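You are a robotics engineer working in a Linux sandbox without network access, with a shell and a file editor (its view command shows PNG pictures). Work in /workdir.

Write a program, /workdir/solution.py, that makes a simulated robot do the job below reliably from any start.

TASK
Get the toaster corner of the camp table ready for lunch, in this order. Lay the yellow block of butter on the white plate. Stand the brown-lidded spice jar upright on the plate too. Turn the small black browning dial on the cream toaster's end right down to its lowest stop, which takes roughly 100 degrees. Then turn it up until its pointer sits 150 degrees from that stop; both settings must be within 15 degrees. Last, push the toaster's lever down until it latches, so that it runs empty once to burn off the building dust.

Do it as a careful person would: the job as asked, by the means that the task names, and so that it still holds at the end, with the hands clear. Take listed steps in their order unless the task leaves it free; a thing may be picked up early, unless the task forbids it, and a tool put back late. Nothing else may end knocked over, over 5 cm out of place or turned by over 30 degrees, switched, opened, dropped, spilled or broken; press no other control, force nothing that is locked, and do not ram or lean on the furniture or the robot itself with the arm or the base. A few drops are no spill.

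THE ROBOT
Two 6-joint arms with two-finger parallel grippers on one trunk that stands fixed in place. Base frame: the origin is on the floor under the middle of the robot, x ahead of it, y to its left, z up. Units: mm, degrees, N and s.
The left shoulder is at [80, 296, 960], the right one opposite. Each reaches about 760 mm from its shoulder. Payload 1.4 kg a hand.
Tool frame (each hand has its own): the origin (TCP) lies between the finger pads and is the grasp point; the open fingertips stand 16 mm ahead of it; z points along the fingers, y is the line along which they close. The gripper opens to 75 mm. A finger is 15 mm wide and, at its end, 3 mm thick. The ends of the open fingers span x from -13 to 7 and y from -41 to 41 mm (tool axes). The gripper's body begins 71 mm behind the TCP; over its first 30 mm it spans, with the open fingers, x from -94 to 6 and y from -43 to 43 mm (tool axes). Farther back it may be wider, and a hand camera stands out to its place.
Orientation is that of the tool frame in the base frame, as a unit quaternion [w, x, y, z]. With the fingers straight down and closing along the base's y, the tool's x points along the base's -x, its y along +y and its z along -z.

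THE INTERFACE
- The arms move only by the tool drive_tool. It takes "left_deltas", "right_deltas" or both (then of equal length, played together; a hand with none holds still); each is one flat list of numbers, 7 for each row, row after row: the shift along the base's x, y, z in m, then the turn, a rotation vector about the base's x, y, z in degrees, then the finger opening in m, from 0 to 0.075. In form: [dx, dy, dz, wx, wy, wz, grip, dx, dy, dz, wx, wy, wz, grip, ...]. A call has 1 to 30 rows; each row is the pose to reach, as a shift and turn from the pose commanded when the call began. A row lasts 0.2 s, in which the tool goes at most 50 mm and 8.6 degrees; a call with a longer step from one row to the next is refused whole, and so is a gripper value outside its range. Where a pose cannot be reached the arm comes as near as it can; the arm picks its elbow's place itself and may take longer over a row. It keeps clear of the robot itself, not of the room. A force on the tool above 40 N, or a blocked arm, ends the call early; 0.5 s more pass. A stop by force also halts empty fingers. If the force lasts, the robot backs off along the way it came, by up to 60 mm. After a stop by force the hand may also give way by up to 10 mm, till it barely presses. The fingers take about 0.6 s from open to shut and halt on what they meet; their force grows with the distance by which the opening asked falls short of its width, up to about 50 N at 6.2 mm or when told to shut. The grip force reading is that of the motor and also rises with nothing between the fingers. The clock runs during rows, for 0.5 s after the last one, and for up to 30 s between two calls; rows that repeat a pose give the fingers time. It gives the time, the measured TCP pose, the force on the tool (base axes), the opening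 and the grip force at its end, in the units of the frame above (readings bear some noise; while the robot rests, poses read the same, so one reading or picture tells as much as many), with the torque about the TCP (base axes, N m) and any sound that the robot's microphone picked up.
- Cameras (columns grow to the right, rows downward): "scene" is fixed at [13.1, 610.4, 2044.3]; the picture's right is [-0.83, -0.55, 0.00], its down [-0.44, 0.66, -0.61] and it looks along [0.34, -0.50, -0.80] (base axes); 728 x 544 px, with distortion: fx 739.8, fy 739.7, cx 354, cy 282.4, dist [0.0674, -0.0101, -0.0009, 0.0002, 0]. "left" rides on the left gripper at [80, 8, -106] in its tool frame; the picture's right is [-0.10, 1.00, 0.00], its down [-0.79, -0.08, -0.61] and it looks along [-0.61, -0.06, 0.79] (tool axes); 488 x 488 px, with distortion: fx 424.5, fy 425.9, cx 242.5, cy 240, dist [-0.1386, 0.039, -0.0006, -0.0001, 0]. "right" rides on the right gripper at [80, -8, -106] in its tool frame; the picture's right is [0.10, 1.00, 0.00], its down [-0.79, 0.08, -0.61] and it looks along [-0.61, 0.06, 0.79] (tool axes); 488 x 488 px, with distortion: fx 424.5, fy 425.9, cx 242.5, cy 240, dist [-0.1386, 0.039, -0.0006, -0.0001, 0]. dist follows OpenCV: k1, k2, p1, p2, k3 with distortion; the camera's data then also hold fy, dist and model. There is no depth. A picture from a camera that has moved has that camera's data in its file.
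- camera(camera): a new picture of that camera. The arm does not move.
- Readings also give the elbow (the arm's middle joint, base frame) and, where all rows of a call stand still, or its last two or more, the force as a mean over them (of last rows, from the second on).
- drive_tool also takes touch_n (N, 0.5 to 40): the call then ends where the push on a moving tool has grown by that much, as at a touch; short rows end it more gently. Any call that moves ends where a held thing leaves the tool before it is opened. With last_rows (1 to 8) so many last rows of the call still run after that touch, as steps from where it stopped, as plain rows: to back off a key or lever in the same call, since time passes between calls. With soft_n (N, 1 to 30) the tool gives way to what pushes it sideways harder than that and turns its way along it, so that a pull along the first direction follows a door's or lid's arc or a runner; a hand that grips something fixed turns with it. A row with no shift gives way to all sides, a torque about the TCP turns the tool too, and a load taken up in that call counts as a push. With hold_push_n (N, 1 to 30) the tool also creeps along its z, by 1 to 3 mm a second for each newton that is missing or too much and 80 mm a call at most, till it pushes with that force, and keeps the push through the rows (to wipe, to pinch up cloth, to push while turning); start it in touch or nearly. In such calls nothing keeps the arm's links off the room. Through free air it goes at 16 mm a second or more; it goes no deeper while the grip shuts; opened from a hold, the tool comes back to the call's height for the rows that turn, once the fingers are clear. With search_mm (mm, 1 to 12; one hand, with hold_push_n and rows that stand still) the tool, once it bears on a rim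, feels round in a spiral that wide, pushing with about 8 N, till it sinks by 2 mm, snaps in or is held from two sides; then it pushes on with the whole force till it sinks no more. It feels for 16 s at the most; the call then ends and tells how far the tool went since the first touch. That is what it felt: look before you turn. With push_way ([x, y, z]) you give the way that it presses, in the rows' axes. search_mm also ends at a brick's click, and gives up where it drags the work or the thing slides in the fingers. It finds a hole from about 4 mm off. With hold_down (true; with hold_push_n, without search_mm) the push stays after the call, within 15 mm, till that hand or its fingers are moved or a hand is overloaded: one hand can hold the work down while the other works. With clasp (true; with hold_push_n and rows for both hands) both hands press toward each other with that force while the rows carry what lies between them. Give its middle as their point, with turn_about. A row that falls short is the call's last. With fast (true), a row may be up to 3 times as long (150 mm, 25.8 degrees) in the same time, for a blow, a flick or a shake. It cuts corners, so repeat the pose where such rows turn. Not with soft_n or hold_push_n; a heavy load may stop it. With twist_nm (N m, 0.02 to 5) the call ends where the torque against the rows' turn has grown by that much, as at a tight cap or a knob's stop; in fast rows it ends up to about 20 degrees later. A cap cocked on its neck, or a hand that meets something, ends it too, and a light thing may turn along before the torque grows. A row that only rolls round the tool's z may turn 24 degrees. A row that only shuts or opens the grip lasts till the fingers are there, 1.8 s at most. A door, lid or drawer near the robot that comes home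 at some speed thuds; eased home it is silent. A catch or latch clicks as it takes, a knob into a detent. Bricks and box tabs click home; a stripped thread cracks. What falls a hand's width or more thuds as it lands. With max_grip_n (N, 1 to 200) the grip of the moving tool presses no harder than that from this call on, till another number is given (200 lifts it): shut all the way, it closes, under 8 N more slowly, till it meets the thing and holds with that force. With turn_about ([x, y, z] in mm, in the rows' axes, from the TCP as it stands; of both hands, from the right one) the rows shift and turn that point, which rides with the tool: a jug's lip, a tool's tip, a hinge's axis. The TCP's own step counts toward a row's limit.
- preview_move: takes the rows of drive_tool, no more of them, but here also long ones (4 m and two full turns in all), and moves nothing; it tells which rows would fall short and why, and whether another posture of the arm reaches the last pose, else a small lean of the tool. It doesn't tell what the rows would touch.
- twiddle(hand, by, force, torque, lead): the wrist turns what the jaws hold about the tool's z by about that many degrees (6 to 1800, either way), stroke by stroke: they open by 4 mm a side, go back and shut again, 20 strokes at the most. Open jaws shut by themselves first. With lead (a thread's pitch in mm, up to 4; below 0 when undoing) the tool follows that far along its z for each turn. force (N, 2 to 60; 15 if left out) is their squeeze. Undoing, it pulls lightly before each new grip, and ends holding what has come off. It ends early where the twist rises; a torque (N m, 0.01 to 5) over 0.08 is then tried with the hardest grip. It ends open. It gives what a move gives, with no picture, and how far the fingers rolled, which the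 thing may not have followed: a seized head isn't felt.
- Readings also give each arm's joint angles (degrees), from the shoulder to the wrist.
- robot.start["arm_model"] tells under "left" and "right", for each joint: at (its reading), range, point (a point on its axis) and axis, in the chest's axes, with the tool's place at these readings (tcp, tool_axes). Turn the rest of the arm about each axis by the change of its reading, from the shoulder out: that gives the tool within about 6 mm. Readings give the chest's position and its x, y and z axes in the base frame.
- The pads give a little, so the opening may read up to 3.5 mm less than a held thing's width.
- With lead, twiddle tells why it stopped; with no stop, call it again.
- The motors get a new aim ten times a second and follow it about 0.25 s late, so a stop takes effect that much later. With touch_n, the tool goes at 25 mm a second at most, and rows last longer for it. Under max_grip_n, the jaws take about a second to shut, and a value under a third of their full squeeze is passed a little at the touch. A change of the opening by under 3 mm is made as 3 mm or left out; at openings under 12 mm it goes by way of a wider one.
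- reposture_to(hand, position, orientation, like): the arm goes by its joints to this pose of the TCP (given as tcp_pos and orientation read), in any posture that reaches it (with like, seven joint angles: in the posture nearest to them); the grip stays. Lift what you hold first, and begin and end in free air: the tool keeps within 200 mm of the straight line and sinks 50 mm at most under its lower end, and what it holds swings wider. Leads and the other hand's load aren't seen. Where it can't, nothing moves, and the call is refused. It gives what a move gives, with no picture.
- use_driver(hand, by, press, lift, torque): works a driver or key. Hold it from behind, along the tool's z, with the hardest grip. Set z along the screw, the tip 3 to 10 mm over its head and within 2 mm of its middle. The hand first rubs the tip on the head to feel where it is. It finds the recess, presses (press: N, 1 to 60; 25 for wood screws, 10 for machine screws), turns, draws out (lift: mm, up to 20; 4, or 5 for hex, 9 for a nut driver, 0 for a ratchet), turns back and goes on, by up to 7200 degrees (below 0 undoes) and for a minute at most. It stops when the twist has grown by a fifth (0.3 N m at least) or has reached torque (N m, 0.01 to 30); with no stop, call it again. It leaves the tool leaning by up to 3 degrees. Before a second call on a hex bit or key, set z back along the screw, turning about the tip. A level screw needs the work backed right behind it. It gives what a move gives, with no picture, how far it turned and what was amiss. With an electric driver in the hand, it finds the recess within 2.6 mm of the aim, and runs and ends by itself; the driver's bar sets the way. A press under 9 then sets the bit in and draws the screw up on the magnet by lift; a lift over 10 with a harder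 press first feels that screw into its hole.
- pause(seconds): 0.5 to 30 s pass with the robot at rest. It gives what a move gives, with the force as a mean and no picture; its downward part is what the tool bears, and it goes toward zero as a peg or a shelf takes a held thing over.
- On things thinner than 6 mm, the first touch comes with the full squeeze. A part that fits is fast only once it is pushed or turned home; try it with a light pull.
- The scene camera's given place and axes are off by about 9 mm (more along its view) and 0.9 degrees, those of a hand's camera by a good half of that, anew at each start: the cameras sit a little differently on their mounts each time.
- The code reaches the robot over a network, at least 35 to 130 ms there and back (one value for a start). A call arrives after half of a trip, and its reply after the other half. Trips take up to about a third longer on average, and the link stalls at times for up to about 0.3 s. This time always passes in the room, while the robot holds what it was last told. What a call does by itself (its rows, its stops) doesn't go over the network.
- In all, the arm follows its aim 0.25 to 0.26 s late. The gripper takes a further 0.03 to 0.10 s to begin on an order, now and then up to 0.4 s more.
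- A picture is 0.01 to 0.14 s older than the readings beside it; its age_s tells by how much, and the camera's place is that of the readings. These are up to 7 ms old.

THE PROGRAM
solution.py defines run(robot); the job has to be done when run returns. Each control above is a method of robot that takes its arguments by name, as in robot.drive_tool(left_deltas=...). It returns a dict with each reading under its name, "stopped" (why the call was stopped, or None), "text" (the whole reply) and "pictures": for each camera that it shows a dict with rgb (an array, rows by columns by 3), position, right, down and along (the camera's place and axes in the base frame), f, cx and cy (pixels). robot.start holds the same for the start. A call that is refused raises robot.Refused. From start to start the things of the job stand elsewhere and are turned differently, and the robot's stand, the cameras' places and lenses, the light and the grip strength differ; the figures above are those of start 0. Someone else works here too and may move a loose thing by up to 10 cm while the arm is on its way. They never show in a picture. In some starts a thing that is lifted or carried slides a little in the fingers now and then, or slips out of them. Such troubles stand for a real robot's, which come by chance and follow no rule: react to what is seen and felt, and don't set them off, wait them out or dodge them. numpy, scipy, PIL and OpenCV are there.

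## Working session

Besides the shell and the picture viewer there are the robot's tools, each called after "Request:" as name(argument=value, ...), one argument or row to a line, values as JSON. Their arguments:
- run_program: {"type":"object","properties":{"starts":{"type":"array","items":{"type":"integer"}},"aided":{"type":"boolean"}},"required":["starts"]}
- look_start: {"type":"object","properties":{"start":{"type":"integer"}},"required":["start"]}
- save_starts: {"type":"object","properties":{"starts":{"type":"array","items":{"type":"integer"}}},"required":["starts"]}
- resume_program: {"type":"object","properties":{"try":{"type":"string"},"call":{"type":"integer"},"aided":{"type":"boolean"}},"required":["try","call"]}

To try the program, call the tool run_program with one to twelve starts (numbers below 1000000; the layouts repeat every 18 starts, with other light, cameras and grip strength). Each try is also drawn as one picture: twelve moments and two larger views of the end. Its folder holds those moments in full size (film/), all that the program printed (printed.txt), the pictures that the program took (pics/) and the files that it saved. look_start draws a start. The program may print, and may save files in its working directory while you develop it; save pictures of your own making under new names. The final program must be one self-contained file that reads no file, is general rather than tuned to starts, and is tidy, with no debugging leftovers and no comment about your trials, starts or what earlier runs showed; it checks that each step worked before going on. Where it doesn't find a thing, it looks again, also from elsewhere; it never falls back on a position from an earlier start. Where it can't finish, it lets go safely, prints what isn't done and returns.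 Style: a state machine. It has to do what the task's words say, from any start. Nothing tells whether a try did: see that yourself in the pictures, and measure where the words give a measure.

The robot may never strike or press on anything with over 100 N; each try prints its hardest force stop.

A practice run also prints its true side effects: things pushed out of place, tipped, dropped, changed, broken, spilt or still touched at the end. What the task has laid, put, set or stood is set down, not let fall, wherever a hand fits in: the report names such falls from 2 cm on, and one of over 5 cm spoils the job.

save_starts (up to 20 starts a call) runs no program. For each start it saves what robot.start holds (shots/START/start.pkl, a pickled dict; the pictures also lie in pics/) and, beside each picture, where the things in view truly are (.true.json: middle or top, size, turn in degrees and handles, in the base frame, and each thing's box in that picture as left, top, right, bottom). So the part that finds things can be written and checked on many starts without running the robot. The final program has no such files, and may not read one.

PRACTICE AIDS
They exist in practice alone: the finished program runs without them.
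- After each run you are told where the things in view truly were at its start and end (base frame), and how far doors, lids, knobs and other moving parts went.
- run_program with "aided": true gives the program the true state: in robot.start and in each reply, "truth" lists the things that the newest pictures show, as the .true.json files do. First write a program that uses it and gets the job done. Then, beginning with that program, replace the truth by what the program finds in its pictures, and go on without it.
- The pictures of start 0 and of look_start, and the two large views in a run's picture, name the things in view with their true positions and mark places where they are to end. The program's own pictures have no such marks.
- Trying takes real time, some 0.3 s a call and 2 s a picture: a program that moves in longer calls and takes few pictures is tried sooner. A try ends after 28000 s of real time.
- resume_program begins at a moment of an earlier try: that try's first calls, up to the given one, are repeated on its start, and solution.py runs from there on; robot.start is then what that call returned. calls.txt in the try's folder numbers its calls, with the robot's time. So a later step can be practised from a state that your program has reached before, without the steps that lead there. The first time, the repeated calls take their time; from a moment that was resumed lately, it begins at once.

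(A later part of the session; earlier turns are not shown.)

```bash
cd /workdir; cat src/30_arm.py src/40_plan.py
```

```text
# ---------------------------------------------------------------------------- the arms

SIDES = {"right": 1.0, "left": -1.0}
JOINT_RANGES = np.array([[-148, 173], [-88, 118], [2, 175], [-88, 88], [2, 178], [-110, 110]])
UPPER_ARM, FOREARM, FOREARM_BEND, WRIST_LINK = 264.0, 252.2, 13.76, 74.0
WRIST_TO_TCP = Pose((44, 0, 166.3))
JOINT_PLAY = np.array([0.2, 0.6, 0.6, 0.45, 0.3, 0.25])     # how far friction lets a joint trail its aim
PARKED = np.array([0, -40, 128, 76, 90, 0.0])
WIDE = 75.0
ROOM_ENOUGH = 25.0

# The hand as spheres in the tool frame: x, y, z, radius.
HAND = np.vstack([np.c_[lattice((-80, -44, -8), span(30, 30), [-74]), np.full(9, 15)],
                  np.c_[lattice([-44], [0], (-110, -140, -170, -195)), np.full(4, 31)],
                  [(80, 0, -106, 19), (50, 0, -110, 12), (20, 0, -114, 12)]])
FINGER_SKIN = [(7, 1.5, 16), (-4, 1.5, 16), (6, 0, -6), (6, 8, -6), (-22, 0, -6), (6, 0, -32), (6, 16, -32),
               (-42, 0, -28), (-70, 0, -43), (-97, 0, -49), (6, 26, -62)]
FINGER_WEIGHT = 2.5     # the fingers are placed this much more exactly than the rest of the arm


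def shoulder_of(side):
    return np.array([60, -300 * side, 960])


def links(side, joints):
    """The frames of the elbow, the forearm's end, the wrist centre and the TCP."""
    q1, q2, q3, q4, q5, q6 = np.moveaxis(joints, -1, 0)
    shoulder = Pose(shoulder_of(side), about(Z, side * q1)) * Pose(20 * X, about(Y, q2 - 90))
    elbow = shoulder * Pose(UPPER_ARM * X, about(Y, q3 - FOREARM_BEND))
    forearm = elbow * Pose(FOREARM * X, about(Y, q4 + FOREARM_BEND))
    wrist = forearm * Pose(WRIST_LINK * X)
    hand = wrist * Pose(R=pointing(side * (90 - q5), 0) @ about(Z, side * q6))
    return elbow, forearm, wrist, hand * WRIST_TO_TCP


def forward(side, joints):
    return links(side, joints)[-1]


def solve(side, tcp):
    """The joint angles for TCP poses, and how much reach is to spare (below zero: out of reach)."""
    wrist = (tcp * WRIST_TO_TCP.inverse()).p - shoulder_of(side)
    heading = bearing(wrist)
    R = about(Z, -heading) @ tcp.R
    pitch = np.arctan2(-R[..., 2, 2], R[..., 0, 2])
    swing = np.degrees(np.arcsin(np.clip(R[..., 1, 2], -1, 1)))
    roll = bearing((about(Y, -90.0) @ about(Z, -swing) @ about(Y, -np.degrees(pitch)) @ R)[..., 0])
    out = np.hypot(wrist[..., 0], wrist[..., 1]) - 20 - WRIST_LINK * np.cos(pitch)
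    down = -wrist[..., 2] - WRIST_LINK * np.sin(pitch)
    stretch = np.hypot(out, down)
    bend = np.arccos(np.clip((stretch ** 2 - UPPER_ARM ** 2 - FOREARM ** 2) / (2 * UPPER_ARM * FOREARM), -1, 1))
    lift = np.arctan2(down, out) - np.arctan2(FOREARM * np.sin(bend), UPPER_ARM + FOREARM * np.cos(bend))
    lift, bend, pitch = np.degrees([lift, bend, pitch])
    joints = np.stack([side * heading, lift + 90, bend + FOREARM_BEND, pitch - lift - bend - FOREARM_BEND,
                       90 - side * swing, side * roll], -1)
    to_stops = np.minimum(joints - JOINT_RANGES[:, 0], JOINT_RANGES[:, 1] - joints).min(-1)
    return joints, np.minimum(UPPER_ARM + FOREARM - stretch, 3 * to_stops)


def spheres(side, joints):
    """The arm and hand without the fingers, as centres and radii."""
    elbow, forearm, wrist, tcp = links(side, joints)
    centres = [elbow(lattice(np.linspace(0, FOREARM, 7), [0], [0])), forearm([40 * X]),
               wrist([0 * Z, 35 * Z, 70 * Z]), tcp(HAND[:, :3])]
    return np.concatenate(centres, -2), np.r_[np.full(7, 42), np.full(4, 34), HAND[:, 3]]


def distance_to(world, points):
    """From each point to the nearest solid of the things in the world, a dict of their poses."""
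    nearest = np.full(points.shape[:-1], np.inf)
    for thing, pose in world.items():
        local = (points - pose.p) @ pose.R
        for solid in thing.solids:
            nearest = np.minimum(nearest, solid.distance(local))
    return nearest


class Trouble(Exception):
    """A step went wrong; the state machine decides how to go on."""


class Arm:
    """One arm. Its methods take true poses; error is what the cameras found the readings to be off by."""

    def __init__(self, robot, name):
        self.robot, self.name, self.side = robot, name, SIDES[name]
        self.error = np.zeros(6)
        self.opening = WIDE
        self.slack = np.zeros(6)        # where each joint's aim stands within its play
        self._take(robot.start)
        self.aim = self.joints
        self.given_mount = self.read.inverse() * camera_of(robot.start["pictures"][name])
        self.mount = None               # the camera's pose in the tool frame, once found

    def _take(self, reply):
        self.reply = reply
        w, x, y, z = reply[f"{self.name}_orientation"]
        self.read = Pose(reply[f"{self.name}_tcp_pos"], Rotation.from_quat([x, y, z, w]).as_matrix())

    @property
    def joints(self):
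        return solve(self.side, self.read)[0]

    @property
    def strain(self):
        """How far the joints' aims lie beyond them, apart from their play: the mark of a load."""
        return self.aim - self.joints - self.slack

    @property
    def pose(self):
        return self.read.nudged(self.error)

    @property
    def gap(self):
        return self.reply[f"{self.name}_opening"]

    def solve(self, poses):
        return solve(self.side, poses.nudged(-self.error))

    def room(self, joints, world, opening=WIDE, tips=True):
        """The clearance of the arm from the world at these joint angles, with or without the fingertips."""
        centres, radii = spheres(self.side, joints)
        skin = np.vstack(finger_pair(FINGER_SKIN[0 if tips else 2:], opening))
        fingers = forward(self.side, joints).nudged(self.error)(skin)
        return np.minimum((distance_to(world, centres + self.error[:3]) - radii).min(-1),
                          FINGER_WEIGHT * distance_to(world, fingers).min(-1))

    def rate(self, poses, world, opening=WIDE, tips=True):
        """For a stack of poses, the lesser of the reach to spare and the clearance."""
        joints, rating = self.solve(poses)
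        within = rating > 0
        if within.any():
            rating[within] = np.minimum(rating[within], self.room(joints[within], world, opening, tips))
        return np.minimum(rating, ROOM_ENOUGH)

    def follow(self, path, unload=0.0, **options):
        """Drives the joints along a path, leading each by its play. Unload takes that much strain off."""
        path = np.atleast_2d(path)
        slacks, slack = [], self.slack
        for step in np.diff(path, axis=0, prepend=[self.joints]):
            slack = np.clip(slack + 6 * step, -JOINT_PLAY, JOINT_PLAY)
            slacks.append(slack)
        aims = path + slacks + self.strain - unload * np.linspace(0, 1, len(path) + 1)[1:, None]
        for first in range(0, len(path), 30):
            rows = forward(self.side, self.aim).step_to(forward(self.side, aims[first:first + 30]))
            rows = np.c_[rows[:, :3] / 1000, rows[:, 3:], np.full(len(rows), self.opening / 1000)]
            self._take(self.robot.drive_tool(**{f"{self.name}_deltas": rows.ravel().tolist()}, **options))
            if self.reply["stopped"]:
                self.aim, self.slack = self.joints, np.zeros(6)
                raise Trouble(f"the {self.name} arm was stopped: {self.reply['stopped']}")
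            self.aim, self.slack = aims[first + len(rows) - 1], slacks[first + len(rows) - 1]

    def glide(self, *poses, pace=15.0, **options):
        """Moves the hand along straight legs."""
        joints, spare = self.solve(line(self.pose, *poses, pace=pace))
        if spare[-1] < 0:
            raise Trouble(f"the {self.name} arm cannot reach there")
        self.follow(joints, **options)

    def settle(self, pose, within=2.0, tries=4, **options):
        """Goes to a pose and corrects until the readings agree with it."""
        for _ in range(tries):
            off = self.pose.step_to(pose)
            if norm(off[:3]) < within and norm(off[3:]) < within:
                return
            self.glide(pose, **options)

    def set_fingers(self, opening, squeeze=200, **options):
        self.opening = opening
        self.follow([self.joints] * (2 if opening else 8), max_grip_n=squeeze, **options)

    def view(self):
        """A new picture from the hand's camera, with the fingers left out."""
        picture = self.robot.camera(camera=self.name)["pictures"][self.name]
        self.read = camera_of(picture) * self.given_mount.inverse()
        if self.mount is None and self.gap > 60:
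            self.mount = self._find_mount(View(picture, self.pose * self.given_mount))
        view = View(picture, self.pose * (self.mount or self.given_mount))
        view.hide(self.pose(part) for points in (FINGERTIP, FINGER_ROOT) for part in finger_pair(points, self.gap))
        return view

    def _find_mount(self, view):
        tips = Model(finger_pair(FINGERTIP, self.gap), "dark", 0.25, 1.5)
        places = self.pose.p + lattice(span(15, 1), span(15, 1), span(15, 3)) @ view.camera.R.T
        hand = view.fit(tips, view.search(tips, places, [self.pose.R]) or self.pose, (4, 4, 4, 0.4, 0.4, 0.4))
        view.hide(hand(part) for part in finger_pair(FINGER_ROOT, self.gap))
        return hand.inverse() * view.camera if view.match(tips, hand)[1] > 0.85 else None

    def correct(self, seen, true):
        """Takes in that the hand's camera saw a thing at one pose which truly has another."""
        self.error = self.read.step_to(true * seen.inverse() * self.pose)

    def bodies(self):
        """Convex bodies that cover the arm and its fingers."""
        centres, radii = spheres(self.side, self.joints)
        ball = drum(2, [(-1, 0.5), (0, 1.15), (1, 0.5)], count=8)
        return ([centre + self.error[:3] + (radius + 10) * ball for centre, radius in zip(centres, radii)]
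                + [self.pose(np.vstack(finger_pair(FINGER_SKIN, self.gap + 10)))])

    def joint_line(self, *stops):
        legs = [np.linspace(a, b, int(abs(b - a).sum() / 4.5) + 2)[1:] for a, b in zip(stops, stops[1:])]
        return np.vstack(legs)

    def travel(self, goal, world):
        """Takes the empty hand to these joint angles by a way that keeps clear of the world."""
        ends = np.array([self.joints, goal])
        needed = min(self.room(ends, world, self.opening).min() - 2, ROOM_ENOUGH)
        for vias in [[]] + [[via] for via in sorted(self.waypoints(ends), key=lambda v: abs(ends - v).sum())]:
            path = self.joint_line(self.joints, *vias, goal)
            if self.room(path, world, self.opening).min() >= needed:
                return self.follow(path)
        raise Trouble(f"the {self.name} arm finds no clear way")

    def waypoints(self, ends):
        """Postures nearer to the shoulder or higher than the ends of a way and its middle."""
        found = []
        for joints in (*ends, ends.mean(0), PARKED):
            out, up = lattice((0, -50, -110, -180), (0, 50, 110)).T
            tcp = forward(self.side, joints)
            vias, spare = solve(self.side, tcp.shifted(np.c_[out, 0 * out, up] @ about(Z, self.side * joints[0]).T))
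            found.extend(vias[spare > 10])
        return found


# ---------------------------------------------------------------------------- planning

HOVER = 75.0            # how far back from a grip the hand stops to look
CARRY_HEIGHT = 43.0     # of a carried thing's foot above the table
ROOM_GOOD = 11.0
TIP_GAP = 1.5           # between the fingertips and the case, at the dial
DIAL_OPENING = 42.0
LEVER_SPOT = np.array([-14.5, 30.0, 162.0])     # where the lever is pressed
BUTTER_OFFSET = 28.0    # from the middle of the plate, to leave room for the jar


def without(world, thing):
    return {other: pose for other, pose in world.items() if other is not thing}


@dataclass
class Transfer:
    """Which arm takes a thing where, with what grip (the hand's pose in the thing's frame)."""
    arm: Arm
    thing: Thing
    grip: Pose
    goal: Pose
    rating: float


def lifted(pose, height=CARRY_HEIGHT):
    return pose.shifted((TABLE_Z + height - pose.p[..., 2:]) * Z)


def carry_way(arm, world, thing, grip, start, goal):
    """The best way for a held thing from start to above its goal, as its rating and its stops."""
    rest = without(world, thing)
    across = np.cross(Z, goal.p - start.p) / max(norm(goal.p - start.p), 1.0)
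    best = -np.inf, None
    for height, aside in product((CARRY_HEIGHT, 70.0, 130.0), (0, 45, -45, 90, -90, 140, -140)):
        first, last = lifted(start, height), lifted(goal, height)
        step = first.step_to(last)
        stops = [first, first.nudged(step / 2).shifted(aside * across), last, lifted(goal)]
        way = line(*stops[:3], pace=25.0)
        rating = min(arm.rate(way * grip, rest, thing.width).min(), 1.5 * distance_to(rest, way(thing.skin)).min())
        rating -= 0.02 * abs(aside) + 0.2 * (height - CARRY_HEIGHT)
        if rating > best[0]:
            best = rating, stops
        if best[0] > ROOM_ENOUGH - 6:
            break
    return best


def rate_holds(arm, world, thing, poses):
    """For each pose of the thing and each of its grips, the room that the arm has on its way in."""
    hands = poses[..., None] * thing.grips
    rating = arm.rate(hands, world)
    usable = rating > 0
    rating[usable] = np.minimum(rating[usable], arm.rate(hands[usable].backed(HOVER), world))
    return rating


def plan_transfer(arms, world, thing, goals, merits, leads_on=lambda plan: True):
    """The transfer to one of the goals that leaves the most room, or None; merits rank the goals."""
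    start, options = world[thing], []
    ease = -0.15 * norm(thing.grips.p[:, :2], axis=1) - 3 * thing.grips.R[:, 2, 2]
    for arm in arms:
        pick = rate_holds(arm, world, thing, start)
        if pick.max() > 0:
            place = rate_holds(arm, without(world, thing), thing, goals)
            rating = np.minimum(pick, place)
            bonus = 0.1 * (pick + place) + ease + (merits - 0.03 * abs(wrap(goals.yaw - start.yaw)))[:, None]
            for k, g in enumerate(np.where(rating > 0, rating + bonus, -np.inf).argmax(1)):
                if rating[k, g] > 0:
                    options.append((Transfer(arm, thing, thing.grips[g], goals[k], rating[k, g]), bonus[k, g]))
    best, best_score = None, -np.inf
    for plan, bonus in sorted(options, key=lambda option: -option[0].rating - option[1])[:30]:
        if plan.rating + bonus > best_score:
            plan.rating = min(plan.rating, carry_way(plan.arm, world, thing, plan.grip, start, plan.goal)[0] + 4)
            if plan.rating > 0 and plan.rating + bonus > best_score and leads_on(plan):
                best, best_score = plan, plan.rating + bonus
    return best


def plan_relay(arms, world, thing, goals, merits):
    """A transfer to a free spot on the table from where the thing goes on to the goals more easily."""
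    rest = without(world, thing)
    x, y, yaw = lattice((-225, -180, -135, -90), range(-190, 111, 50), range(0, 360, 20)).T
    spots = world[TOASTER] * Pose(np.c_[x, y, 0 * x], about(Z, yaw))
    spots = spots[distance_to(rest, spots(thing.skin * [1, 1, 0] + 24 * Z)).min(-1) > 20]
    onward = np.max([np.minimum(rate_holds(arm, rest, thing, spots), rate_holds(arm, rest, thing, goals).max(0)).max(1)
                     for arm in arms], axis=0)
    if not (onward > ROOM_GOOD).any():
        return None
    spots, onward = spots[onward > ROOM_GOOD], onward[onward > ROOM_GOOD]
    detour = norm(spots.p - world[thing].p, axis=1) + 2 * norm(spots.p - world[PLATE].p, axis=1)

    def leads_on(plan):
        second = plan_transfer(arms, {**world, thing: plan.goal}, thing, goals, merits)
        return second is not None and second.rating > ROOM_GOOD

    return plan_transfer(arms, world, thing, spots, 0.7 * onward - 0.015 * detour, leads_on)


def plan_serving(arms, world, thing):
    """The next transfer that gets a thing toward its place on the plate."""
    goals, merits = plate_goals(world, thing)
    plan = plan_transfer(arms, world, thing, goals, merits)
    if plan is None or plan.rating < ROOM_GOOD:
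        relay = plan_relay(arms, world, thing, goals, merits)
        if relay and (plan is None or relay.rating > plan.rating + 3):
            return relay
    return plan


def plate_goals(world, thing):
    """Poses for a thing in the plate's well, and their merits."""
    well = world[PLATE].p + WELL_HEIGHT * Z
    if thing is BUTTER:
        yaw, side = lattice(range(0, 360, 10), (-1, 1)).T
        turns = about(Z, yaw)
        away = side[:, None] * turns[..., 1]
        to_jar = world[JAR].p - well
        return Pose(well + BUTTER_OFFSET * away, turns), -4 * away @ to_jar / max(norm(to_jar), 1.0)
    spots = well + lattice(span(56, 4), span(56, 4), [0])
    free = np.minimum(distance_to({BUTTER: world[BUTTER]}, spots + 15 * Z), WELL_RADIUS - norm(spots - well, axis=1))
    spot, yaw = lattice(np.argsort(-free)[:1], range(0, 360, 15)).T
    return Pose(spots[spot.astype(int)], about(Z, yaw)), np.zeros(len(yaw))


def dial_hold(toaster, tilt, swing):
    """The hand at the dial, tilted off its axis and swung about it, the fingertips just short of the case."""
    R = pointing(0, tilt)
    hold = Pose((-TIP_GAP, 0, -4) - R @ FINGERTIP[2], R)
    return toaster * DIAL * Pose(R=about(X, swing)) * hold


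def plan_strokes(arms, world):
    """The arm, the tilt and the range of swings that turn the dial farthest in one stroke, or None."""
    toaster, swings = world[TOASTER], span(90, 2.5)
    best, best_score = None, 0.0
    for arm, tilt, room in product(arms, range(20, 48, 3), (2, 5, 8, 11, 15)):
        free = arm.rate(dial_hold(toaster, tilt, swings), world, DIAL_OPENING, tips=False) > room
        for run in np.split(swings[free], np.flatnonzero(np.diff(swings[free]) > 3) + 1):
            score = 0.6 * min(np.ptp(run), 45) + 1.5 * room - 0.2 * tilt if len(run) > 5 else 0.0
            if score > best_score:
                best, best_score = (arm, tilt, run[0], run[-1]), score
    return best


def plan_push(arms, world):
    """The arm and the hand's pose with its shut fingertips on top of the lever, or None."""
    toaster = world[TOASTER]
    heading, pitch = lattice(span(40, 5), np.arange(5, 41, 2.5)).T
    R = pointing(heading, pitch)
    hands = toaster * Pose(LEVER_SPOT - R @ FINGERTIP[0], R)
    ways = hands[:, None].shifted(np.outer(np.linspace(-LEVER_TRAVEL, 8, 5), Z))
    ratings = np.array([arm.rate(ways, without(world, LEVER), 0.0, tips=False).min(1) for arm in arms])
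    which, best = np.unravel_index((ratings - 0.1 * abs(heading) + 0.2 * pitch).argmax(), ratings.shape)
    return (arms[which], hands[best]) if ratings[which, best] > 0 else None
```

```bash
cd /workdir; cat src/50_job.py; cat dev/rec.py dev/build.sh dev/common.py; ls runs
```

```text
# ---------------------------------------------------------------------------- the job

DIAL_TO_STOP, DIAL_SETTING = 100.0, 150.0
DIAL_SQUEEZE = 10.0
MOST_TROUBLES = 6       # in a row, before the job is given up


class State(Enum):
    PARK = auto()
    CALIBRATE = auto()
    SURVEY = auto()
    PICK = auto()
    CARRY = auto()
    SET_DOWN = auto()
    DIAL_DOWN = auto()
    DIAL_UP = auto()
    LEVER = auto()
    RECOVER = auto()
    GIVE_UP = auto()
    END = auto()


class Job:
    """The state machine. Each state is a method that does one step, checks it and names the next state."""

    def __init__(self, robot):
        self.robot = robot
        self.arms = [Arm(robot, name) for name in SIDES]
        self.world = {}             # the pose of each thing found
        self.scene_sag = None       # how much too high the scene camera's given place is
        self.arm = self.arms[0]     # the arm at work
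        self.transfer = None
        self.strokes = None
        self.dial_stop = None       # the pointer's angle at the lowest stop
        self.todo = ["butter on the plate", "jar on the plate", "dial down", "dial up", "lever latched"]
        self.troubles = 0

    def run(self):
        state = State.PARK
        while state is not State.END:
            try:
                state = getattr(self, state.name.lower())()
            except (Trouble, self.robot.Refused) as trouble:
                print(f"{state.name}: {trouble}")
                self.troubles += 1
                state = State.RECOVER if self.troubles < MOST_TROUBLES else State.GIVE_UP

    def done(self, step):
        if step in self.todo:
            self.todo.remove(step)
            self.troubles = 0
            print("done:", step)

    # ------------------------------------------------------------------------ looking

    def scene(self):
        picture = self.robot.camera(camera="scene")["pictures"]["scene"]
        view = View(picture, camera_of(picture).shifted(-(self.scene_sag or 0.0) * Z))
        for arm in self.arms:
            view.hide(arm.bodies())
        return view

    def note(self, view, thing, seen):
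        """Enters a thing in the world, standing on the table or in the plate."""
        pose = view.slid_to(TABLE_Z, thing.model, seen)
        if thing in (BUTTER, JAR) and PLATE in self.world and norm((pose.p - self.world[PLATE].p)[:2]) < 125:
            pose = view.slid_to(TABLE_Z + WELL_HEIGHT, thing.model, seen)
        self.world[thing] = pose
        if thing is TOASTER:
            self.world[LEVER] = pose

    def find(self, view, things, tilt=0.7):
        """Notes the things that a view shows, and returns those that it doesn't."""
        missing = []
        for thing in things:
            seen = view.find_on_table(thing, (30, 30, 10, tilt, tilt, 15))
            if seen is None:
                missing.append(thing)
            else:
                self.note(view, thing, seen)
        return missing

    def overlook(self, arm, heading, pitch):
        """The view from a hand held high over the table's front."""
        R = about(Z, heading)
        pose = Pose(shoulder_of(arm.side) + R @ (370, 0, 120), pointing(heading, pitch))
        arm.travel(solve(arm.side, pose)[0], self.world)
        return arm.view()

    def sight(self, thing, model, reach, leeway, yaws=(0,), tolerance=18.0):
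        """Corrects the working arm's pose by a look at a thing. One that is far from its place has been moved."""
        view, expected = self.arm.view(), self.world[thing]
        seen = view.find_near(model, expected, reach, leeway, yaws)
        if seen is None:
            raise Trouble(f"the {thing.name} is not in sight where it was")
        off = norm(seen([model.middle]) - expected([model.middle]))
        if off > tolerance + 6 * self.troubles:
            raise Trouble(f"the {thing.name} is {off:.0f} mm from where it was")
        self.arm.correct(seen, expected)
        return view, seen

    def is_served(self, thing):
        return norm((self.world[thing].p - self.world[PLATE].p)[:2]) < WELL_RADIUS - 20

    # ------------------------------------------------------------------------ states

    def park(self):
        """Draws both hands back from the table and finds the toaster, which stands for the furniture too."""
        for arm in self.arms:
            arm.follow(arm.joint_line(arm.joints, np.r_[arm.joints[0], PARKED[1:]], PARKED))
        view = self.scene()
        seen = view.find_on_table(TOASTER, (30, 30, 40, 0.7, 0.7, 5))
        if seen is None:
            raise Trouble("the toaster is not in sight")
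        self.note(view, TOASTER, seen.shifted((TABLE_Z - seen.p[2]) * Z))
        self.scene_sag = seen.p[2] - TABLE_Z
        self.world[TOASTER] = self.world[LEVER] = Pose(seen.p - self.scene_sag * Z, about(Z, seen.yaw))
        return State.CALIBRATE

    def calibrate(self):
        """Ties each arm to the scene camera by a look at the toaster's end."""
        for arm in self.arms:
            self.arm = arm
            view = self.overlook(arm, bearing(self.world[TOASTER].p - shoulder_of(arm.side)), 62)
            seen = view.find_near(TOASTER_END, self.world[TOASTER], 70, (40, 40, 20, 3, 3, 3))
            if seen is None:
                raise Trouble(f"the {arm.name} hand does not see the toaster's end")
            arm.correct(seen, self.world[TOASTER])
            for other in self.arms[self.arms.index(arm) + 1:]:
                other.error[:2] = arm.error[:2]
            arm.travel(PARKED, self.world)
        return State.SURVEY

    def survey(self):
        """Sees where the loose things are, and so what is to be done next."""
        for arm in self.arms:
            if abs(arm.joints - PARKED).max() > 6:
                arm.travel(PARKED, self.world)
        missing = self.find(self.scene(), (PLATE, BUTTER, JAR))
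        if missing:
            raise Trouble(f"the {missing[0].name} is nowhere in sight")
        for thing in (BUTTER, JAR):
            if not self.is_served(thing):
                self.transfer = plan_serving(self.arms, self.world, thing)
                if self.transfer is None:
                    raise Trouble(f"neither arm can take the {thing.name} to the plate")
                return State.PICK
            self.done(f"{thing.name} on the plate")
        return State.DIAL_DOWN if "dial down" in self.todo else State.DIAL_UP if "dial up" in self.todo else State.LEVER

    def pick(self):
        """Closes in on the thing by sight, grips it and lifts it."""
        arm = self.arm = self.transfer.arm
        thing = self.transfer.thing
        hand = self.world[thing] * self.transfer.grip
        leeway = (20, 20, 12, 2, 2, 6) if thing is BUTTER else (20, 20, 12, 0.3, 0.3, 0.1)
        arm.opening = WIDE
        arm.travel(arm.solve(hand.backed(HOVER))[0], self.world)
        self.sight(thing, thing.model, 45, leeway, (-8, 0, 8) if thing is BUTTER else (0,))
        arm.settle(hand.backed(HOVER - 10), within=4.0)
        for back in (30, 0):
            arm.settle(hand.backed(back), within=3.0, pace=10.0)
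            self.sight(thing, thing.model, 12, leeway, tolerance=12.0)
        arm.settle(hand, within=2.5, pace=10.0)
        arm.set_fingers(0.0, thing.squeeze)
        self.check_hold()
        arm.settle(lifted(self.world[thing]) * self.transfer.grip, within=3.0, pace=10.0)
        self.check_hold()
        return State.CARRY

    def check_hold(self):
        if abs(self.arm.gap - self.transfer.thing.width) > 7:
            raise Trouble(f"the {self.transfer.thing.name} is not held: the fingers are {self.arm.gap:.0f} mm apart")

    def carry(self):
        """Carries the thing low over the table to above its goal."""
        arm, thing, grip = self.arm, self.transfer.thing, self.transfer.grip
        rating, stops = carry_way(arm, self.world, thing, grip, arm.pose * grip.inverse(), self.transfer.goal)
        arm.glide(*(stop * grip for stop in stops))
        arm.settle(stops[-1] * grip, within=3.0)
        self.check_hold()
        return State.SET_DOWN

    def set_down(self):
        """Lowers the thing until it stops sinking, lets go and backs off."""
        arm, thing = self.arm, self.transfer.thing
        hand = self.transfer.goal * self.transfer.grip
        arm.settle(hand.shifted(12 * Z), within=3.0, pace=8.0)
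        self.lower(hand)
        self.world[thing] = self.transfer.goal
        arm.set_fingers(WIDE)
        arm.glide(arm.pose.backed(30).shifted(4 * Z), hand.backed(HOVER), pace=10.0)
        return State.SURVEY

    def lower(self, over):
        arm = self.arm
        for _ in range(12):
            height = arm.pose.p[2]
            arm.glide(over.shifted((height - 8 - over.p[2]) * Z), pace=4.0)
            if height - arm.pose.p[2] < 2.5:
                return
        raise Trouble("the held thing meets no ground")

    def dial_down(self):
        """Turns the dial down, stroke by stroke, until its pointer no longer follows the hand."""
        first = pointer = self.reach_dial()
        turned = 0.0
        for _ in range(12):
            wanted = -max(turned + DIAL_TO_STOP + 14, 20)
            made, now = self.stroke(wanted)
            followed, pointer = wrap(now - pointer), now
            turned += followed
            if followed - made > 8 and turned < 25 - DIAL_TO_STOP:
                self.dial_stop = pointer
                self.done("dial down")
                return State.DIAL_UP
        raise Trouble("the dial does not come to its stop")

    def dial_up(self):
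        """Turns the dial up until its pointer is at the setting."""
        pointer = self.reach_dial()
        for _ in range(14):
            wanted = DIAL_SETTING - (wrap(pointer - self.dial_stop - 125) + 125)
            if abs(wanted) < 5:
                self.leave_dial()
                self.done("dial up")
                return State.SURVEY
            pointer = self.stroke(wanted)[1]
        raise Trouble("the dial does not come to its setting")

    def reach_dial(self):
        """Brings the open fingers before the dial, unless they are there, and reads the pointer."""
        if self.strokes is None:
            strokes = plan_strokes(self.arms, self.world)
            if strokes is None:
                raise Trouble("neither arm reaches the dial")
            self.arm, tilt, low, high = strokes
            hand = dial_hold(self.world[TOASTER], tilt, (low + high) / 2)
            self.arm.opening = WIDE
            self.arm.travel(self.arm.solve(hand.backed(HOVER))[0], self.world)
            self.strokes = strokes
            self.sight(TOASTER, PANEL, 35, (20, 20, 12, 2, 2, 2), tolerance=25.0)
            self.arm.opening = DIAL_OPENING
            self.arm.settle(hand.backed(25), within=3.0, pace=10.0)
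        return self.read_dial()

    def read_dial(self):
        view, seen = self.sight(TOASTER, PANEL, 12, (8, 8, 8, 1.5, 1, 1), tolerance=14.0)
        pointer = view.pointer(seen)
        if pointer is None:
            raise Trouble("the dial's pointer is not in sight")
        return pointer

    def stroke(self, wanted):
        """Grips the dial and turns it by up to this much; gives the turn made and the pointer's new angle."""
        arm, tilt, low, high = self.strokes
        toaster = self.world[TOASTER]
        made = np.clip(wanted, low - high, high - low)
        start, end = (low + high - made) / 2, (low + high + made) / 2
        swing = bearing(arm.pose.R[1:, 1] * np.sign(1))
        arm.glide(*dial_hold(toaster, tilt, np.linspace(swing, start, 5)[1:]).shifted(-5 * toaster.R[:, 0]))
        hand = dial_hold(toaster, tilt, start)
        arm.settle(hand.shifted(-4 * toaster.R[:, 0]), within=3.0)
        self.read_dial()
        arm.settle(hand, within=1.5, tries=3)
        arm.set_fingers(0.0, DIAL_SQUEEZE)
        arm.glide(*dial_hold(toaster, tilt, np.linspace(start, end, 7)[1:]))
        arm.set_fingers(DIAL_OPENING)
        return made, self.read_dial()

    def leave_dial(self):
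        self.strokes = None
        self.arm.glide(self.arm.pose.backed(HOVER), pace=10.0)

    def lever(self):
        """Presses the lever down with shut fingers and sees whether it stays down."""
        push = plan_push(self.arms, self.world)
        if push is None:
            raise Trouble("neither arm reaches the lever")
        arm, hand = push
        self.arm, toaster = arm, self.world[TOASTER]
        arm.opening = WIDE
        arm.travel(arm.solve(hand.shifted(12 * Z).backed(60))[0], self.world)
        self.sight(TOASTER, TOASTER_END, 35, (20, 20, 12, 2, 2, 2), tolerance=25.0)
        arm.settle(hand.shifted(10 * Z).backed(25), within=3.0)
        self.sight(TOASTER, TOASTER_END, 12, (8, 8, 8, 1.5, 1.5, 1.5))
        arm.opening = 0.0
        arm.settle(hand.shifted(8 * Z), within=1.5, pace=8.0, max_grip_n=200)
        free = arm.strain
        depth = -8.0
        for _ in range(22):
            arm.glide(hand.shifted(-min(depth + 16, LEVER_TRAVEL + 12) * Z), pace=6.0)
            depth = hand.p[2] - arm.pose.p[2]
            if "click" in arm.reply["text"]:
                break
        arm.follow([arm.joints] * 6, unload=arm.strain - free)
        arm.glide(hand.shifted(8 * Z), hand.shifted(12 * Z).backed(60))
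        arm.set_fingers(WIDE)
        arm.view()
        arm.travel(PARKED, self.world)
        self.done("lever latched")
        return State.END

    def recover(self):
        """Sets down what is held, opens the fingers and backs off."""
        arm, self.strokes = self.arm, None
        arm.set_fingers(WIDE)
        arm.glide(arm.pose.backed(HOVER))
        return State.SURVEY

    def give_up(self):
        print("not done:", ", ".join(self.todo))
        return State.END


def run(robot):
    Job(robot).run()


# ======================================================================= practice recorder
import pickle, time, traceback
np.set_printoptions(precision=1, suppress=True, linewidth=200)
LOG, NOTES = [], []
def note(*a): NOTES.append(f"[{len(LOG)}] " + " ".join(str(x) for x in a))
class Rec:
    def __init__(s, robot): s._r = robot; s.start = robot.start; s.Refused = robot.Refused
    def __getattr__(s, name):
        f = getattr(s._r, name)
        def call(**kw):
            r = f(**kw); LOG.append(dict(call=name, kw=kw, reply=r)); return r
        return call
def _wrap(cls, name, after=None, before=None):
    f = getattr(cls, name)
    def g(self, *a, **k):
        pre = before(self, *a, **k) if before else None
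        try: r = f(self, *a, **k)
        except Trouble as t:
            note("TROUBLE in", name, t); raise
        if after: after(self, r, pre, *a, **k)
        return r
    setattr(cls, name, g)
def _follow(s, r, pre, path, *a, **k):
    q = np.atleast_2d(path)[-1]; off = forward(s.side, q).step_to(s.read); h = s.name; R = s.reply
    LOG[-1].update(arm=h, want=q, aim=s.aim, slack=s.slack, error=s.error.copy())
    snd = [l for l in R["text"].split("\n") if "sound" in l.lower() or "click" in l.lower() or "thud" in l.lower()]
    note(f" {h[0]} t{R['time']:.0f} n{len(np.atleast_2d(path))} at", s.pose.p.round(), "off", off, "dq", q - pre, "strain", s.strain, "F", np.round(R[h + "_wrist_force"]), "gap", s.gap, R[h + "_finger_force"], *snd)
_wrap(Arm, "follow", _follow, lambda s, *a, **k: s.joints)
def _view(s, r, pre):
    LOG[-1].update(arm=s.name, camera=(r.camera.p, r.camera.R), gap=s.gap)
    if pre is None and s.mount is not None: note("  mount", s.name, s.given_mount.step_to(s.mount))
_wrap(Arm, "view", _view, lambda s: s.mount)
_wrap(Arm, "correct", lambda s, r, pre, *a: note("  correct", s.name, "by", s.error - pre, "error", s.error), lambda s, *a: s.error.copy())
def _locate(s, r, pre, model, *a, **k):
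    if LOG: LOG[-1].setdefault("fits", []).append((model.parts, model.colour, model.contrast, r and (r.p, r.R), (s.camera.p, s.camera.R), s.hidden))
    note("  locate", model.colour, len(model.parts), r and (r.p.round(1), round(float(r.yaw), 1), np.round(s.match(model, r), 2).tolist()))
_wrap(View, "locate", _locate)
_wrap(View, "pointer", lambda s, r, pre, *a: note("  pointer", r))
for _s in State:
    if hasattr(Job, _s.name.lower()): _wrap(Job, _s.name.lower(), before=lambda s, n=_s.name: note("==", n, *(() if n != "PICK" else (s.transfer.thing.name, s.transfer.arm.name, round(s.transfer.rating), "goal", s.transfer.goal.p))))
def run(robot):
    job = Job(Rec(robot))
    try: job.run()
    except Exception: print(traceback.format_exc()); note(traceback.format_exc())
    finally:
        open("notes.txt", "w").write("\n".join(NOTES) + "\n"); pickle.dump(LOG, open("log.pkl", "wb"))
#!/bin/sh
cd /workdir; cat src/*.py $@ > solution.py; python3 -c "import ast;ast.parse(open('solution.py').read())"
import sys,pickle,json,time,glob
exec(''.join(open(f).read() for f in sorted(glob.glob('/workdir/src/*.py')) if f.split('/')[-1][:2]<=__import__('os').environ.get('UPTO','99')))
np.set_printoptions(precision=1,suppress=True,linewidth=220)
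class Fake:
    def __init__(s,n): s.start=pickle.load(open(f'/workdir/shots/{n}/start.pkl','rb'))
    class Refused(Exception): pass
def true_world(s):
    T={t['name']:t for t in json.load(open(f'/workdir/shots/{s}/pics/000_scene.true.json'))['things']}
    f=lambda c,y=0: Pose((c[0],c[1],880),about(Z,float(y)))
    return {TOASTER:f(np.array(T['toaster lever']['handles'][0])+[14.3,-30,0]),PLATE:f(T['dinner plate']['centre']),BUTTER:f(T['butter']['centre'],T['butter']['yaw']),JAR:f(T['lid']['centre'])}
002_start2
003_start11
004_start3
005_start3
006_start4
006_start9
```

```bash
cd /workdir; grep -n "==" runs/006_start9/notes.txt; wc runs/006_start9/notes.txt; awk '/== LEVER/{f=1} f' runs/006_start9/notes.txt | cut -c1-260 | head -80
```

```text
1:[0] == PARK
5:[4] == CALIBRATE
16:[12] == SURVEY
20:[13] == PICK butter right 21 goal [436.1 140.7 889. ]
34:[23] == CARRY
37:[25] == SET_DOWN
47:[34] == SURVEY
52:[37] == PICK jar right 23 goal [474.1  83.2 889. ]
69:[51] == CARRY
71:[52] == SET_DOWN
77:[57] == SURVEY
82:[60] == DIAL_DOWN
157:[112] == DIAL_UP
239:[167] == SURVEY
244:[171] == LEVER
249:[174] == RECOVER
252:[176] == SURVEY
257:[179] == LEVER
278:[197] == RECOVER
281:[199] == SURVEY
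286:[202] == LEVER
307:[220] == RECOVER
310:[222] == SURVEY
315:[225] == LEVER
326:[233] == RECOVER
329:[235] == SURVEY
334:[238] == LEVER
338:[241] == RECOVER
341:[243] == SURVEY
346:[246] == LEVER
356:[254] == GIVE_UP
  356  8762 43283 runs/006_start9/notes.txt
[171] == LEVER
[173]  r t339 n60 at [ 536.  -53. 1098.] off [ 1.5  4.6 -0.2 -0.1 -0.1  0. ] dq [ 36.7  70.3 -70.4 -36.5  34.   21. ] strain [-0.1 -0.7  1.3 -0.5 -0.2 -0.1] F [-7. -6. -5.] gap 75.0 0.0
[174]   locate dark 4 (array([589.2, -94.8, 883.7]), 0.8, [0.39, 0.94])
[174]   correct right by [ -7.3   6.5 -13.2   0.3  -8.4  -1.2] error [-17.5  -9.6 -10.6   1.7  -8.3   0.7]
[174] TROUBLE in lever the right arm cannot reach there
[174] == RECOVER
[175]  r t341 n2 at [ 529.  -46. 1085.] off [-0.4  0.1  0.4 -0.  -0.  -0. ] dq [0. 0. 0. 0. 0. 0.] strain [-0.1 -0.8  1.4 -0.6 -0.2 -0.1] F [-6. -5. -4.] gap 75.0 0.0
[176]  r t342 n5 at [ 459.  -47. 1107.] off [-0.8 -2.2 -5.2 -0.3  0.5  0.3] dq [  6.2 -11.4   9.3   4.8   4.9   4.7] strain [ 0.1 -0.2 -0.3  0.1  0.3  0.3] F [5. 4. 3.] gap 75.0 0.0
[176] == SURVEY
[178]  r t355 n58 at [ 159. -310.  979.] off [-0.8 -0.5  2.1 -0.4 -0.7 -0.4] dq [-42.6 -58.5  60.5  32.1 -38.2 -25.1] strain [-0.3  0.5 -0.1 -0.1 -0.3 -0.4] F [ 1. -1.  2.] gap 75.0 0.1
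[179]   locate bright 1 (array([454.2, 120. , 878.8]), 1.2, [1.0, 0.99])
[179]   locate yellow 1 (array([443.4, 143.1, 881.9]), 39.9, [1.0, 0.78])
[179]   locate brown 1 (array([479.4,  86.1, 879.7]), -1.2, [1.0, 0.96])
[179] == LEVER
[181]  r t368 n58 at [ 531.  -58. 1082.] off [ 2.8 -0.4 -4.1 -0.6  0.2  0.1] dq [ 35.2  67.  -63.9 -42.2  31.9  17.3] strain [-0.1 -0.1  0.   0.2 -0.2  0.2] F [-2. -2. -1.] gap 75.0 0.2
[182]   locate dark 4 (array([611.1, -88.9, 879.9]), -0.3, [0.38, 0.94])
[182]   correct right by [ 1.4  0.1  0.6  0.2  0.2 -0.2] error [-16.2  -9.6 -10.1   1.9  -8.1   0.4]
[183]  r t370 n2 at [ 560.  -59. 1073.] off [-1.5 -1.3  0.3  0.3 -0.1 -0.3] dq [-2.   5.1 -4.8 -1.6 -1.7 -1.3] strain [ 0.   0.3 -0.5  0.4 -0.2 -0.1] F [-10.  -7.  -6.] gap 75.0 0.0
[184]   locate dark 4 (array([616.2, -90. , 876.3]), -0.7, [0.36, 0.9])
[184]   correct right by [1.7 1.5 5.4 0.  1.9 0.2] error [-14.5  -8.1  -4.7   2.   -6.2   0.6]
[185]  r t371 n4 at [ 583.  -57. 1057.] off [-1.8  1.1 -5.3 -0.6  0.6  0.2] dq [-1.1  2.9  0.8 -6.1 -0.4 -2. ] strain [ 0.  -0.  -0.7  0.2 -0.2  0.1] F [-2.  0.  1.] gap 0.0 42.2
[186]  r t372 n1 at [ 586.  -57. 1065.] off [ 1.5  0.8  3.   0.5 -0.4  0. ] dq [-0.2 -0.1 -0.6 -0.1 -0.1  0.1] strain [ 0.1 -0.1 -0.3  0.4  0.   0. ] F [2. 2. 1.] gap 0.0 42.7
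[187]  r t373 n1 at [ 583.  -57. 1059.] off [-1.9  0.9 -3.3 -0.5  0.6  0.2] dq [ 0.1 -0.1  0.4  0.2  0.2 -0.1] strain [-0.1 -0.2 -0.4 -0.1  0.   0.1] F [-3. -3. -2.] gap 0.0 42.2
[188]  r t374 n1 at [ 587.  -59. 1070.] off [ 2.2 -0.8  7.6  0.6 -0.8 -0.4] dq [-0.2 -0.1 -0.2 -0.5  0.   0.1] strain [ 0.  -0.3  0.9 -0.5 -0.1 -0.1] F [-6. -3. -5.] gap 0.0 42.4
[189]  r t375 n4 at [ 586.  -56. 1054.] off [ 1.6  2.4  7.9  0.8 -1.6  0.2] dq [ 0.2 -0.7  5.9 -4.4 -0.2 -0.3] strain [-0.1  0.3  0.5  1.2 -0.2  0. ] F [4. 3. 3.] gap 0.0 42.4
[190]  r t376 n3 at [ 590.  -57. 1051.] off [ 5.8  1.4 13.4  1.6 -2.8 -0.3] dq [-0.1  0.4  1.7 -0.3 -0.1  0.2] strain [ 0.   0.8  0.5  3.9 -0.4  0.1] F [6. 4. 6.] gap 0.0 42.2
[191]  r t378 n3 at [ 589.  -54. 1050.] off [ 4.4  4.5 14.2  1.7 -2.5  0. ] dq [ 0.1  0.5  0.6  2.1 -0.2  0. ] strain [-0.1  1.2  1.1  5.9 -0.4 -0.1] F [ 2. -1.  5.] gap 0.0 42.5
[192]  r t379 n3 at [ 588.  -62. 1040.] off [ 3.9 -3.8  6.4  0.4 -1.3 -0.7] dq [-0.1  0.3  1.   1.6 -0.  -0.2] strain [ 0.3  1.5  1.   7.1 -0.8  0.1] F [-2. -4.  3.] gap 0.0 42.4
[193]  r t380 n3 at [ 588.  -60. 1034.] off [ 3.7 -2.  10.4  0.5 -1.6 -0.9] dq [ 0.4  0.3  2.2 -1.1 -0.4  0.2] strain [ 0.4  1.8  1.8  7.7 -1.6  0.1] F [2. 1. 7.] gap 0.0 42.4
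[194]  r t381 n3 at [ 588.  -60. 1026.] off [ 3.4 -1.5  8.   0.7 -1.6 -0.9] dq [ 0.1  0.3  2.  -0.6 -0.8  0. ] strain [ 0.5  2.1  1.9  8.9 -2.5 -0.1] F [3. 0. 8.] gap 0.0 42.1
[195]  r t383 n3 at [ 588.  -59. 1019.] off [ 3.  -1.3  8.8  0.4 -1.4 -0.5] dq [ 0.1  0.4  1.8 -0.6 -0.8 -0.2] strain [ 0.6  2.4  2.2  9.8 -3.   0.1] F [-1. -3.  6.] gap 0.0 42.3
[196]  r t384 n3 at [ 588.  -59. 1013.] off [ 3.2 -0.6 10.   0.7 -1.4 -0.3] dq [ 0.1  0.5  1.7 -0.7 -0.5  0.2] strain [ 0.8  2.9  2.6 10.5 -3.3  0.2] F [ 4. -1. 10.] gap 0.0 42.1
[197] TROUBLE in follow the right arm was stopped: stopped in row 3 (right hand): the arm was blocked (hand on something outside); the commanded pose is now the measured one
[197] TROUBLE in lever the right arm was stopped: stopped in row 3 (right hand): the arm was blocked (hand on something outside); the commanded pose is now the measured one
[197] == RECOVER
[198]  r t387 n2 at [ 589.  -53. 1025.] off [-7.2  5.7 -8.5 -0.4  2.8  2.3] dq [0. 0. 0. 0. 0. 0.] strain [-0.2  0.1  0.2 -3.   2.4 -0.1] F [-0.  0.  3.] gap 74.3 0.1
[199]  r t389 n6 at [ 514.  -57. 1024.] off [ -2.4  -3.  -22.3  -1.6   2.2  -0.7] dq [  5.1 -14.2  15.4   0.2   4.5   2.7] strain [-0.3 -1.2 -1.2 -3.3  1.8 -0.6] F [6. 3. 0.] gap 74.3 0.1
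[199] == SURVEY
[201]  r t402 n57 at [ 169. -314.  965.] off [  6.8  -6.4 -17.9  -2.5  -0.6   2.3] dq [-37.3 -59.6  36.3  66.8 -34.8 -17.4] strain [-0.7 -1.2 -5.5  1.6 -0.1  1.8] F [2. 1. 1.] gap 74.3 0.0
[202]   locate bright 1 (array([454.2, 120. , 878.7]), 1.4, [1.0, 0.99])
[202]   locate yellow 1 (array([443.5, 143.6, 881.2]), 39.8, [1.0, 0.78])
[202]   locate brown 1 (array([479.5,  86.2, 879.4]), -1.8, [1.0, 0.96])
[202] == LEVER
[204]  r t415 n58 at [ 525.  -61. 1107.] off [-5.1 -3.6 17.9  2.6  0.9  0.3] dq [ 35.1  65.9 -67.5 -37.2  30.5  20.4] strain [ 0.  -0.5 -1.7 -3.1  2.3 -0. ] F [-8. -7. -6.] gap 74.3 0.0
[205]   locate dark 4 (array([628.3, -86.4, 887.5]), -0.1, [0.36, 0.81])
[205]   correct right by [ 3.3 -0.5  0.7 -0.2  5.1 -0.5] error [-11.2  -8.6  -4.    1.8  -1.1   0.1]
[206]  r t416 n4 at [ 561.  -59. 1075.] off [-1.2 -1.4  0.6  0.1  0.3 -0.8] dq [ -0.7   2.    9.8 -18.3   2.1  -5.9] strain [ 0.1 -0.5 -1.3 -4.   1.7 -0.7] F [2. 1. 4.] gap 74.3 0.0
[207]   locate dark 4 (array([613.1, -90.2, 878.7]), -0.9, [0.4, 0.91])
[207]   correct right by [0.4 1.  2.  0.1 0.7 0.4] error [-10.8  -7.6  -2.    1.9  -0.4   0.5]
[208]  r t418 n4 at [ 583.  -56. 1064.] off [-2.6  1.8  1.6 -0.4  0.1 -0.1] dq [-1.4  3.8 -1.7 -3.9 -1.2 -1.8] strain [-0.2 -0.7 -0.6 -4.8  1.3 -0.7] F [-5. -4. -2.] gap 0.0 39.6
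[209]  r t419 n1 at [ 586.  -60. 1062.] off [ 1.2 -1.5 -0.5 -0.  -0.2 -0.4] dq [-0.4  0.1  0.4 -0.7 -0.6  0. ] strain [-0.1 -0.7 -0.8 -4.4  1.  -0.7] F [0. 2. 1.] gap 0.0 39.9
[210]  r t420 n1 at [ 584.  -56. 1061.] off [-1.1  1.7 -1.8 -0.3  0.3  0.5] dq [ 0.1 -0.1 -0.2  0.5 -0.3  0. ] strain [-0.3 -0.8 -0.8 -4.6  1.3 -0.4] F [-1. -1. -1.] gap 0.0 39.7
[211]  r t420 n1 at [ 588.  -59. 1067.] off [ 2.7 -1.1  3.9  0.8 -0.8 -0.1] dq [-0.1 -0.1  0.  -0.2  0.3  0.3] strain [ 0.  -0.7 -0.8 -3.8  1.5 -0.5] F [6. 6. 2.] gap 0.0 39.9
[212]  r t422 n4 at [ 588.  -56. 1056.] off [ 2.6  2.5  8.9  0.8 -1.6 -0.2] dq [ 0.3 -0.   3.9 -2.9  0.3 -0.1] strain [-0.1 -0.6 -0.3 -2.6  1.1 -0.5] F [-2. -2.  0.] gap 0.0 40.0
[213]  r t423 n3 at [ 591.  -56. 1054.] off [ 5.4  2.3 14.9  1.3 -2.4 -0.3] dq [-0.2  0.1  2.1 -0.4 -0.4  0. ] strain [-0.1 -0.5  1.  -1.1  0.8 -0.4] F [3. 3. 6.] gap 0.0 40.3
[214]  r t424 n3 at [ 589.  -57. 1047.] off [ 3.8  1.6  8.4  1.1 -1.6 -0. ] dq [ 0.   0.1  1.5  1.2 -0.3  0.1] strain [-0.  -0.4  1.4  0.3  0.9 -0.5] F [5. 4. 7.] gap 0.0 39.9
[215]  r t426 n3 at [ 588.  -55. 1041.] off [ 2.8  2.8  9.8  1.  -2.  -0.2] dq [ 0.1  0.2  2.  -0.3  0.1 -0. ] strain [-0.2 -0.1  1.5  2.1  0.4 -0.4] F [2. 1. 8.] gap 0.0 39.3
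[216]  r t427 n3 at [ 588.  -59. 1033.] off [ 2.7 -0.5  8.8  0.7 -1.2 -0.4] dq [-0.2  0.4  1.4  0.5 -0.5  0.1] strain [-0.1  0.1  2.1  2.6  0.1 -0.5] F [0. 1. 7.] gap 0.0 39.6
[217]  r t428 n3 at [ 588.  -55. 1028.] off [ 2.6  3.4 10.7  1.  -1.6  0.2] dq [ 0.1  0.4  2.  -1.  -0.3 -0.1] strain [-0.3  0.4  2.8  3.5  0.1 -0.4] F [1. 0. 7.] gap 0.0 40.6
[218]  r t429 n3 at [ 589.  -59. 1021.] off [ 3.6 -0.8  8.9  0.8 -1.6 -0.1] dq [-0.1  0.4  1.7 -0.2  0.   0.1] strain [-0.   0.8  2.8  5.   0.1 -0.1] F [2. 2. 8.] gap 0.0 39.8
[219]  r t431 n3 at [ 588.  -56. 1014.] off [ 2.9  1.7  8.5  1.1 -1.5 -0.2] dq [ 0.2  0.7  1.3 -0.1  0.   0.3] strain [-0.   1.1  3.1  6.1  0.  -0.3] F [-3. -2.  9.] gap 0.0 40.1
[220] TROUBLE in follow the right arm was stopped: stopped in row 3 (right hand): the arm was blocked (hand on something outside); the commanded pose is now the measured one
[220] TROUBLE in lever the right arm was stopped: stopped in row 3 (right hand): the arm was blocked (hand on something outside); the commanded pose is now the measured one
[220] == RECOVER
[221]  r t434 n2 at [ 598.  -38. 1052.] off [-1.9 15.1  4.8  1.3 -0.4  3.2] dq [0. 0. 0. 0. 0. 0.] strain [-0.6 -0.   0.5  0.5  2.7 -0.1] F [1. 3. 4.] gap 74.8 0.1
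[222]  r t436 n6 at [ 516.  -58. 1021.] off [ -9.7 -16.2 -49.   -5.8   7.7  -1.5] dq [  5.1 -14.3  16.   -0.8   4.9   1.7] strain [-0.1 -1.8 -1.1 -6.1  1.9 -0.8] F [6. 4. 1.] gap 74.9 0.0
[222] == SURVEY
[224]  r t448 n57 at [ 187. -315.  959.] off [ 20.7  -7.6 -26.3  -4.2  -2.7   4.2] dq [-37.7 -58.2  30.7  74.2 -35.8 -15.5] strain [-2.1 -2.5 -7.4  3.6 -1.5  2.5] F [-2. -1.  0.] gap 74.9 0.0
[225]   locate bright 1 (array([454.2, 120. , 878.8]), 1.2, [1.0, 0.99])
[225]   locate yellow 1 (array([443.5, 144.1, 880.7]), 39.8, [1.0, 0.78])
[225]   locate brown 1 (array([479.5,  86.3, 879.3]), -1.7, [1.0, 0.96])
[225] == LEVER
[227]  r t461 n57 at [ 529.  -76. 1123.] off [ -5.9 -17.8  24.9   2.6   1.8   0.1] dq [ 33.1  67.5 -75.7 -26.8  28.1  22.2] strain [ 0.4 -1.4 -1.9 -3.7  2.4  1.3] F [-5. -4. -4.] gap 74.9 0.0
[228]   locate dark 4 (array([615.6, -85.9, 879.9]), 0.0, [0.36, 0.74])
[228]   correct right by [-3.  -1.8  0.4  0.   0.2 -0.5] error [-13.8  -9.4  -1.6   1.9  -0.2  -0. ]
[229]  r t463 n5 at [ 566.  -57. 1082.] off [ 1.   1.   3.3 -0.2 -0.  -0.4] dq [ 0.2  7.2  0.9 -9.9  1.8 -3.2] strain [ 0.2 -2.6  0.7 -5.2  1.9  1.1] F [-7. -6. -5.] gap 74.9 0.0
[230]  r t464 n1 at [ 566.  -59. 1071.] off [ 0.7 -0.9 -7.4 -0.4  0.7 -0.1] dq [-0.2 -1.   2.5 -1.6 -0.6 -0.2] strain [ 0.4 -2.9  0.1 -5.1  2.   1.1] F [5. 5. 3.] gap 74.9 0.0
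[231]  r t465 n1 at [ 563.  -58. 1083.] off [-2.4 -0.3  4.4  0.1 -0.4 -0. ] dq [ 0.1 -0.4 -0.6  0.1  0.1  0. ] strain [ 0.2 -2.2 -0.3 -5.   1.8  1.1] F [-4. -3. -4.] gap 74.9 0.0
[232]  r t466 n1 at [ 566.  -59. 1082.] off [ 1.1 -1.1  3.3  0.1 -0.2 -0.3] dq [-0.2  0.7 -0.4  0.  -0.2 -0. ] strain [ 0.3 -2.4  0.7 -5.6  1.6  1. ] F [-6. -3. -1.] gap 74.9 0.0
[233]   locate dark 4 (array([593.7, -90.4, 878.2]), -0.9, [0.37, 0.88])
```

```bash
cd /workdir; ls runs/006_start9 runs/006_start9/film; cat runs/006_start9/printed.txt
```

```text
runs/006_start9:
calls.txt
film
film.png
log.pkl
notes.txt
pics
printed.txt
solution.py

runs/006_start9/film:
00_0s.png
01_22s.png
02_59s.png
03_86s.png
04_104s.png
05_156s.png
06_200s.png
07_283s.png
08_349s.png
09_402s.png
10_509s.png
11_527s.png
done: butter on the plate
done: jar on the plate
done: dial down
done: dial up
LEVER: the right arm cannot reach there
LEVER: the right arm was stopped: stopped in row 3 (right hand): the arm was blocked (hand on something outside); the commanded pose is now the measured one
LEVER: the right arm was stopped: stopped in row 3 (right hand): the arm was blocked (hand on something outside); the commanded pose is now the measured one
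LEVER: the right arm cannot reach there
LEVER: the toaster is not in sight where it was
LEVER: the toaster is not in sight where it was
not done: lever latched
```

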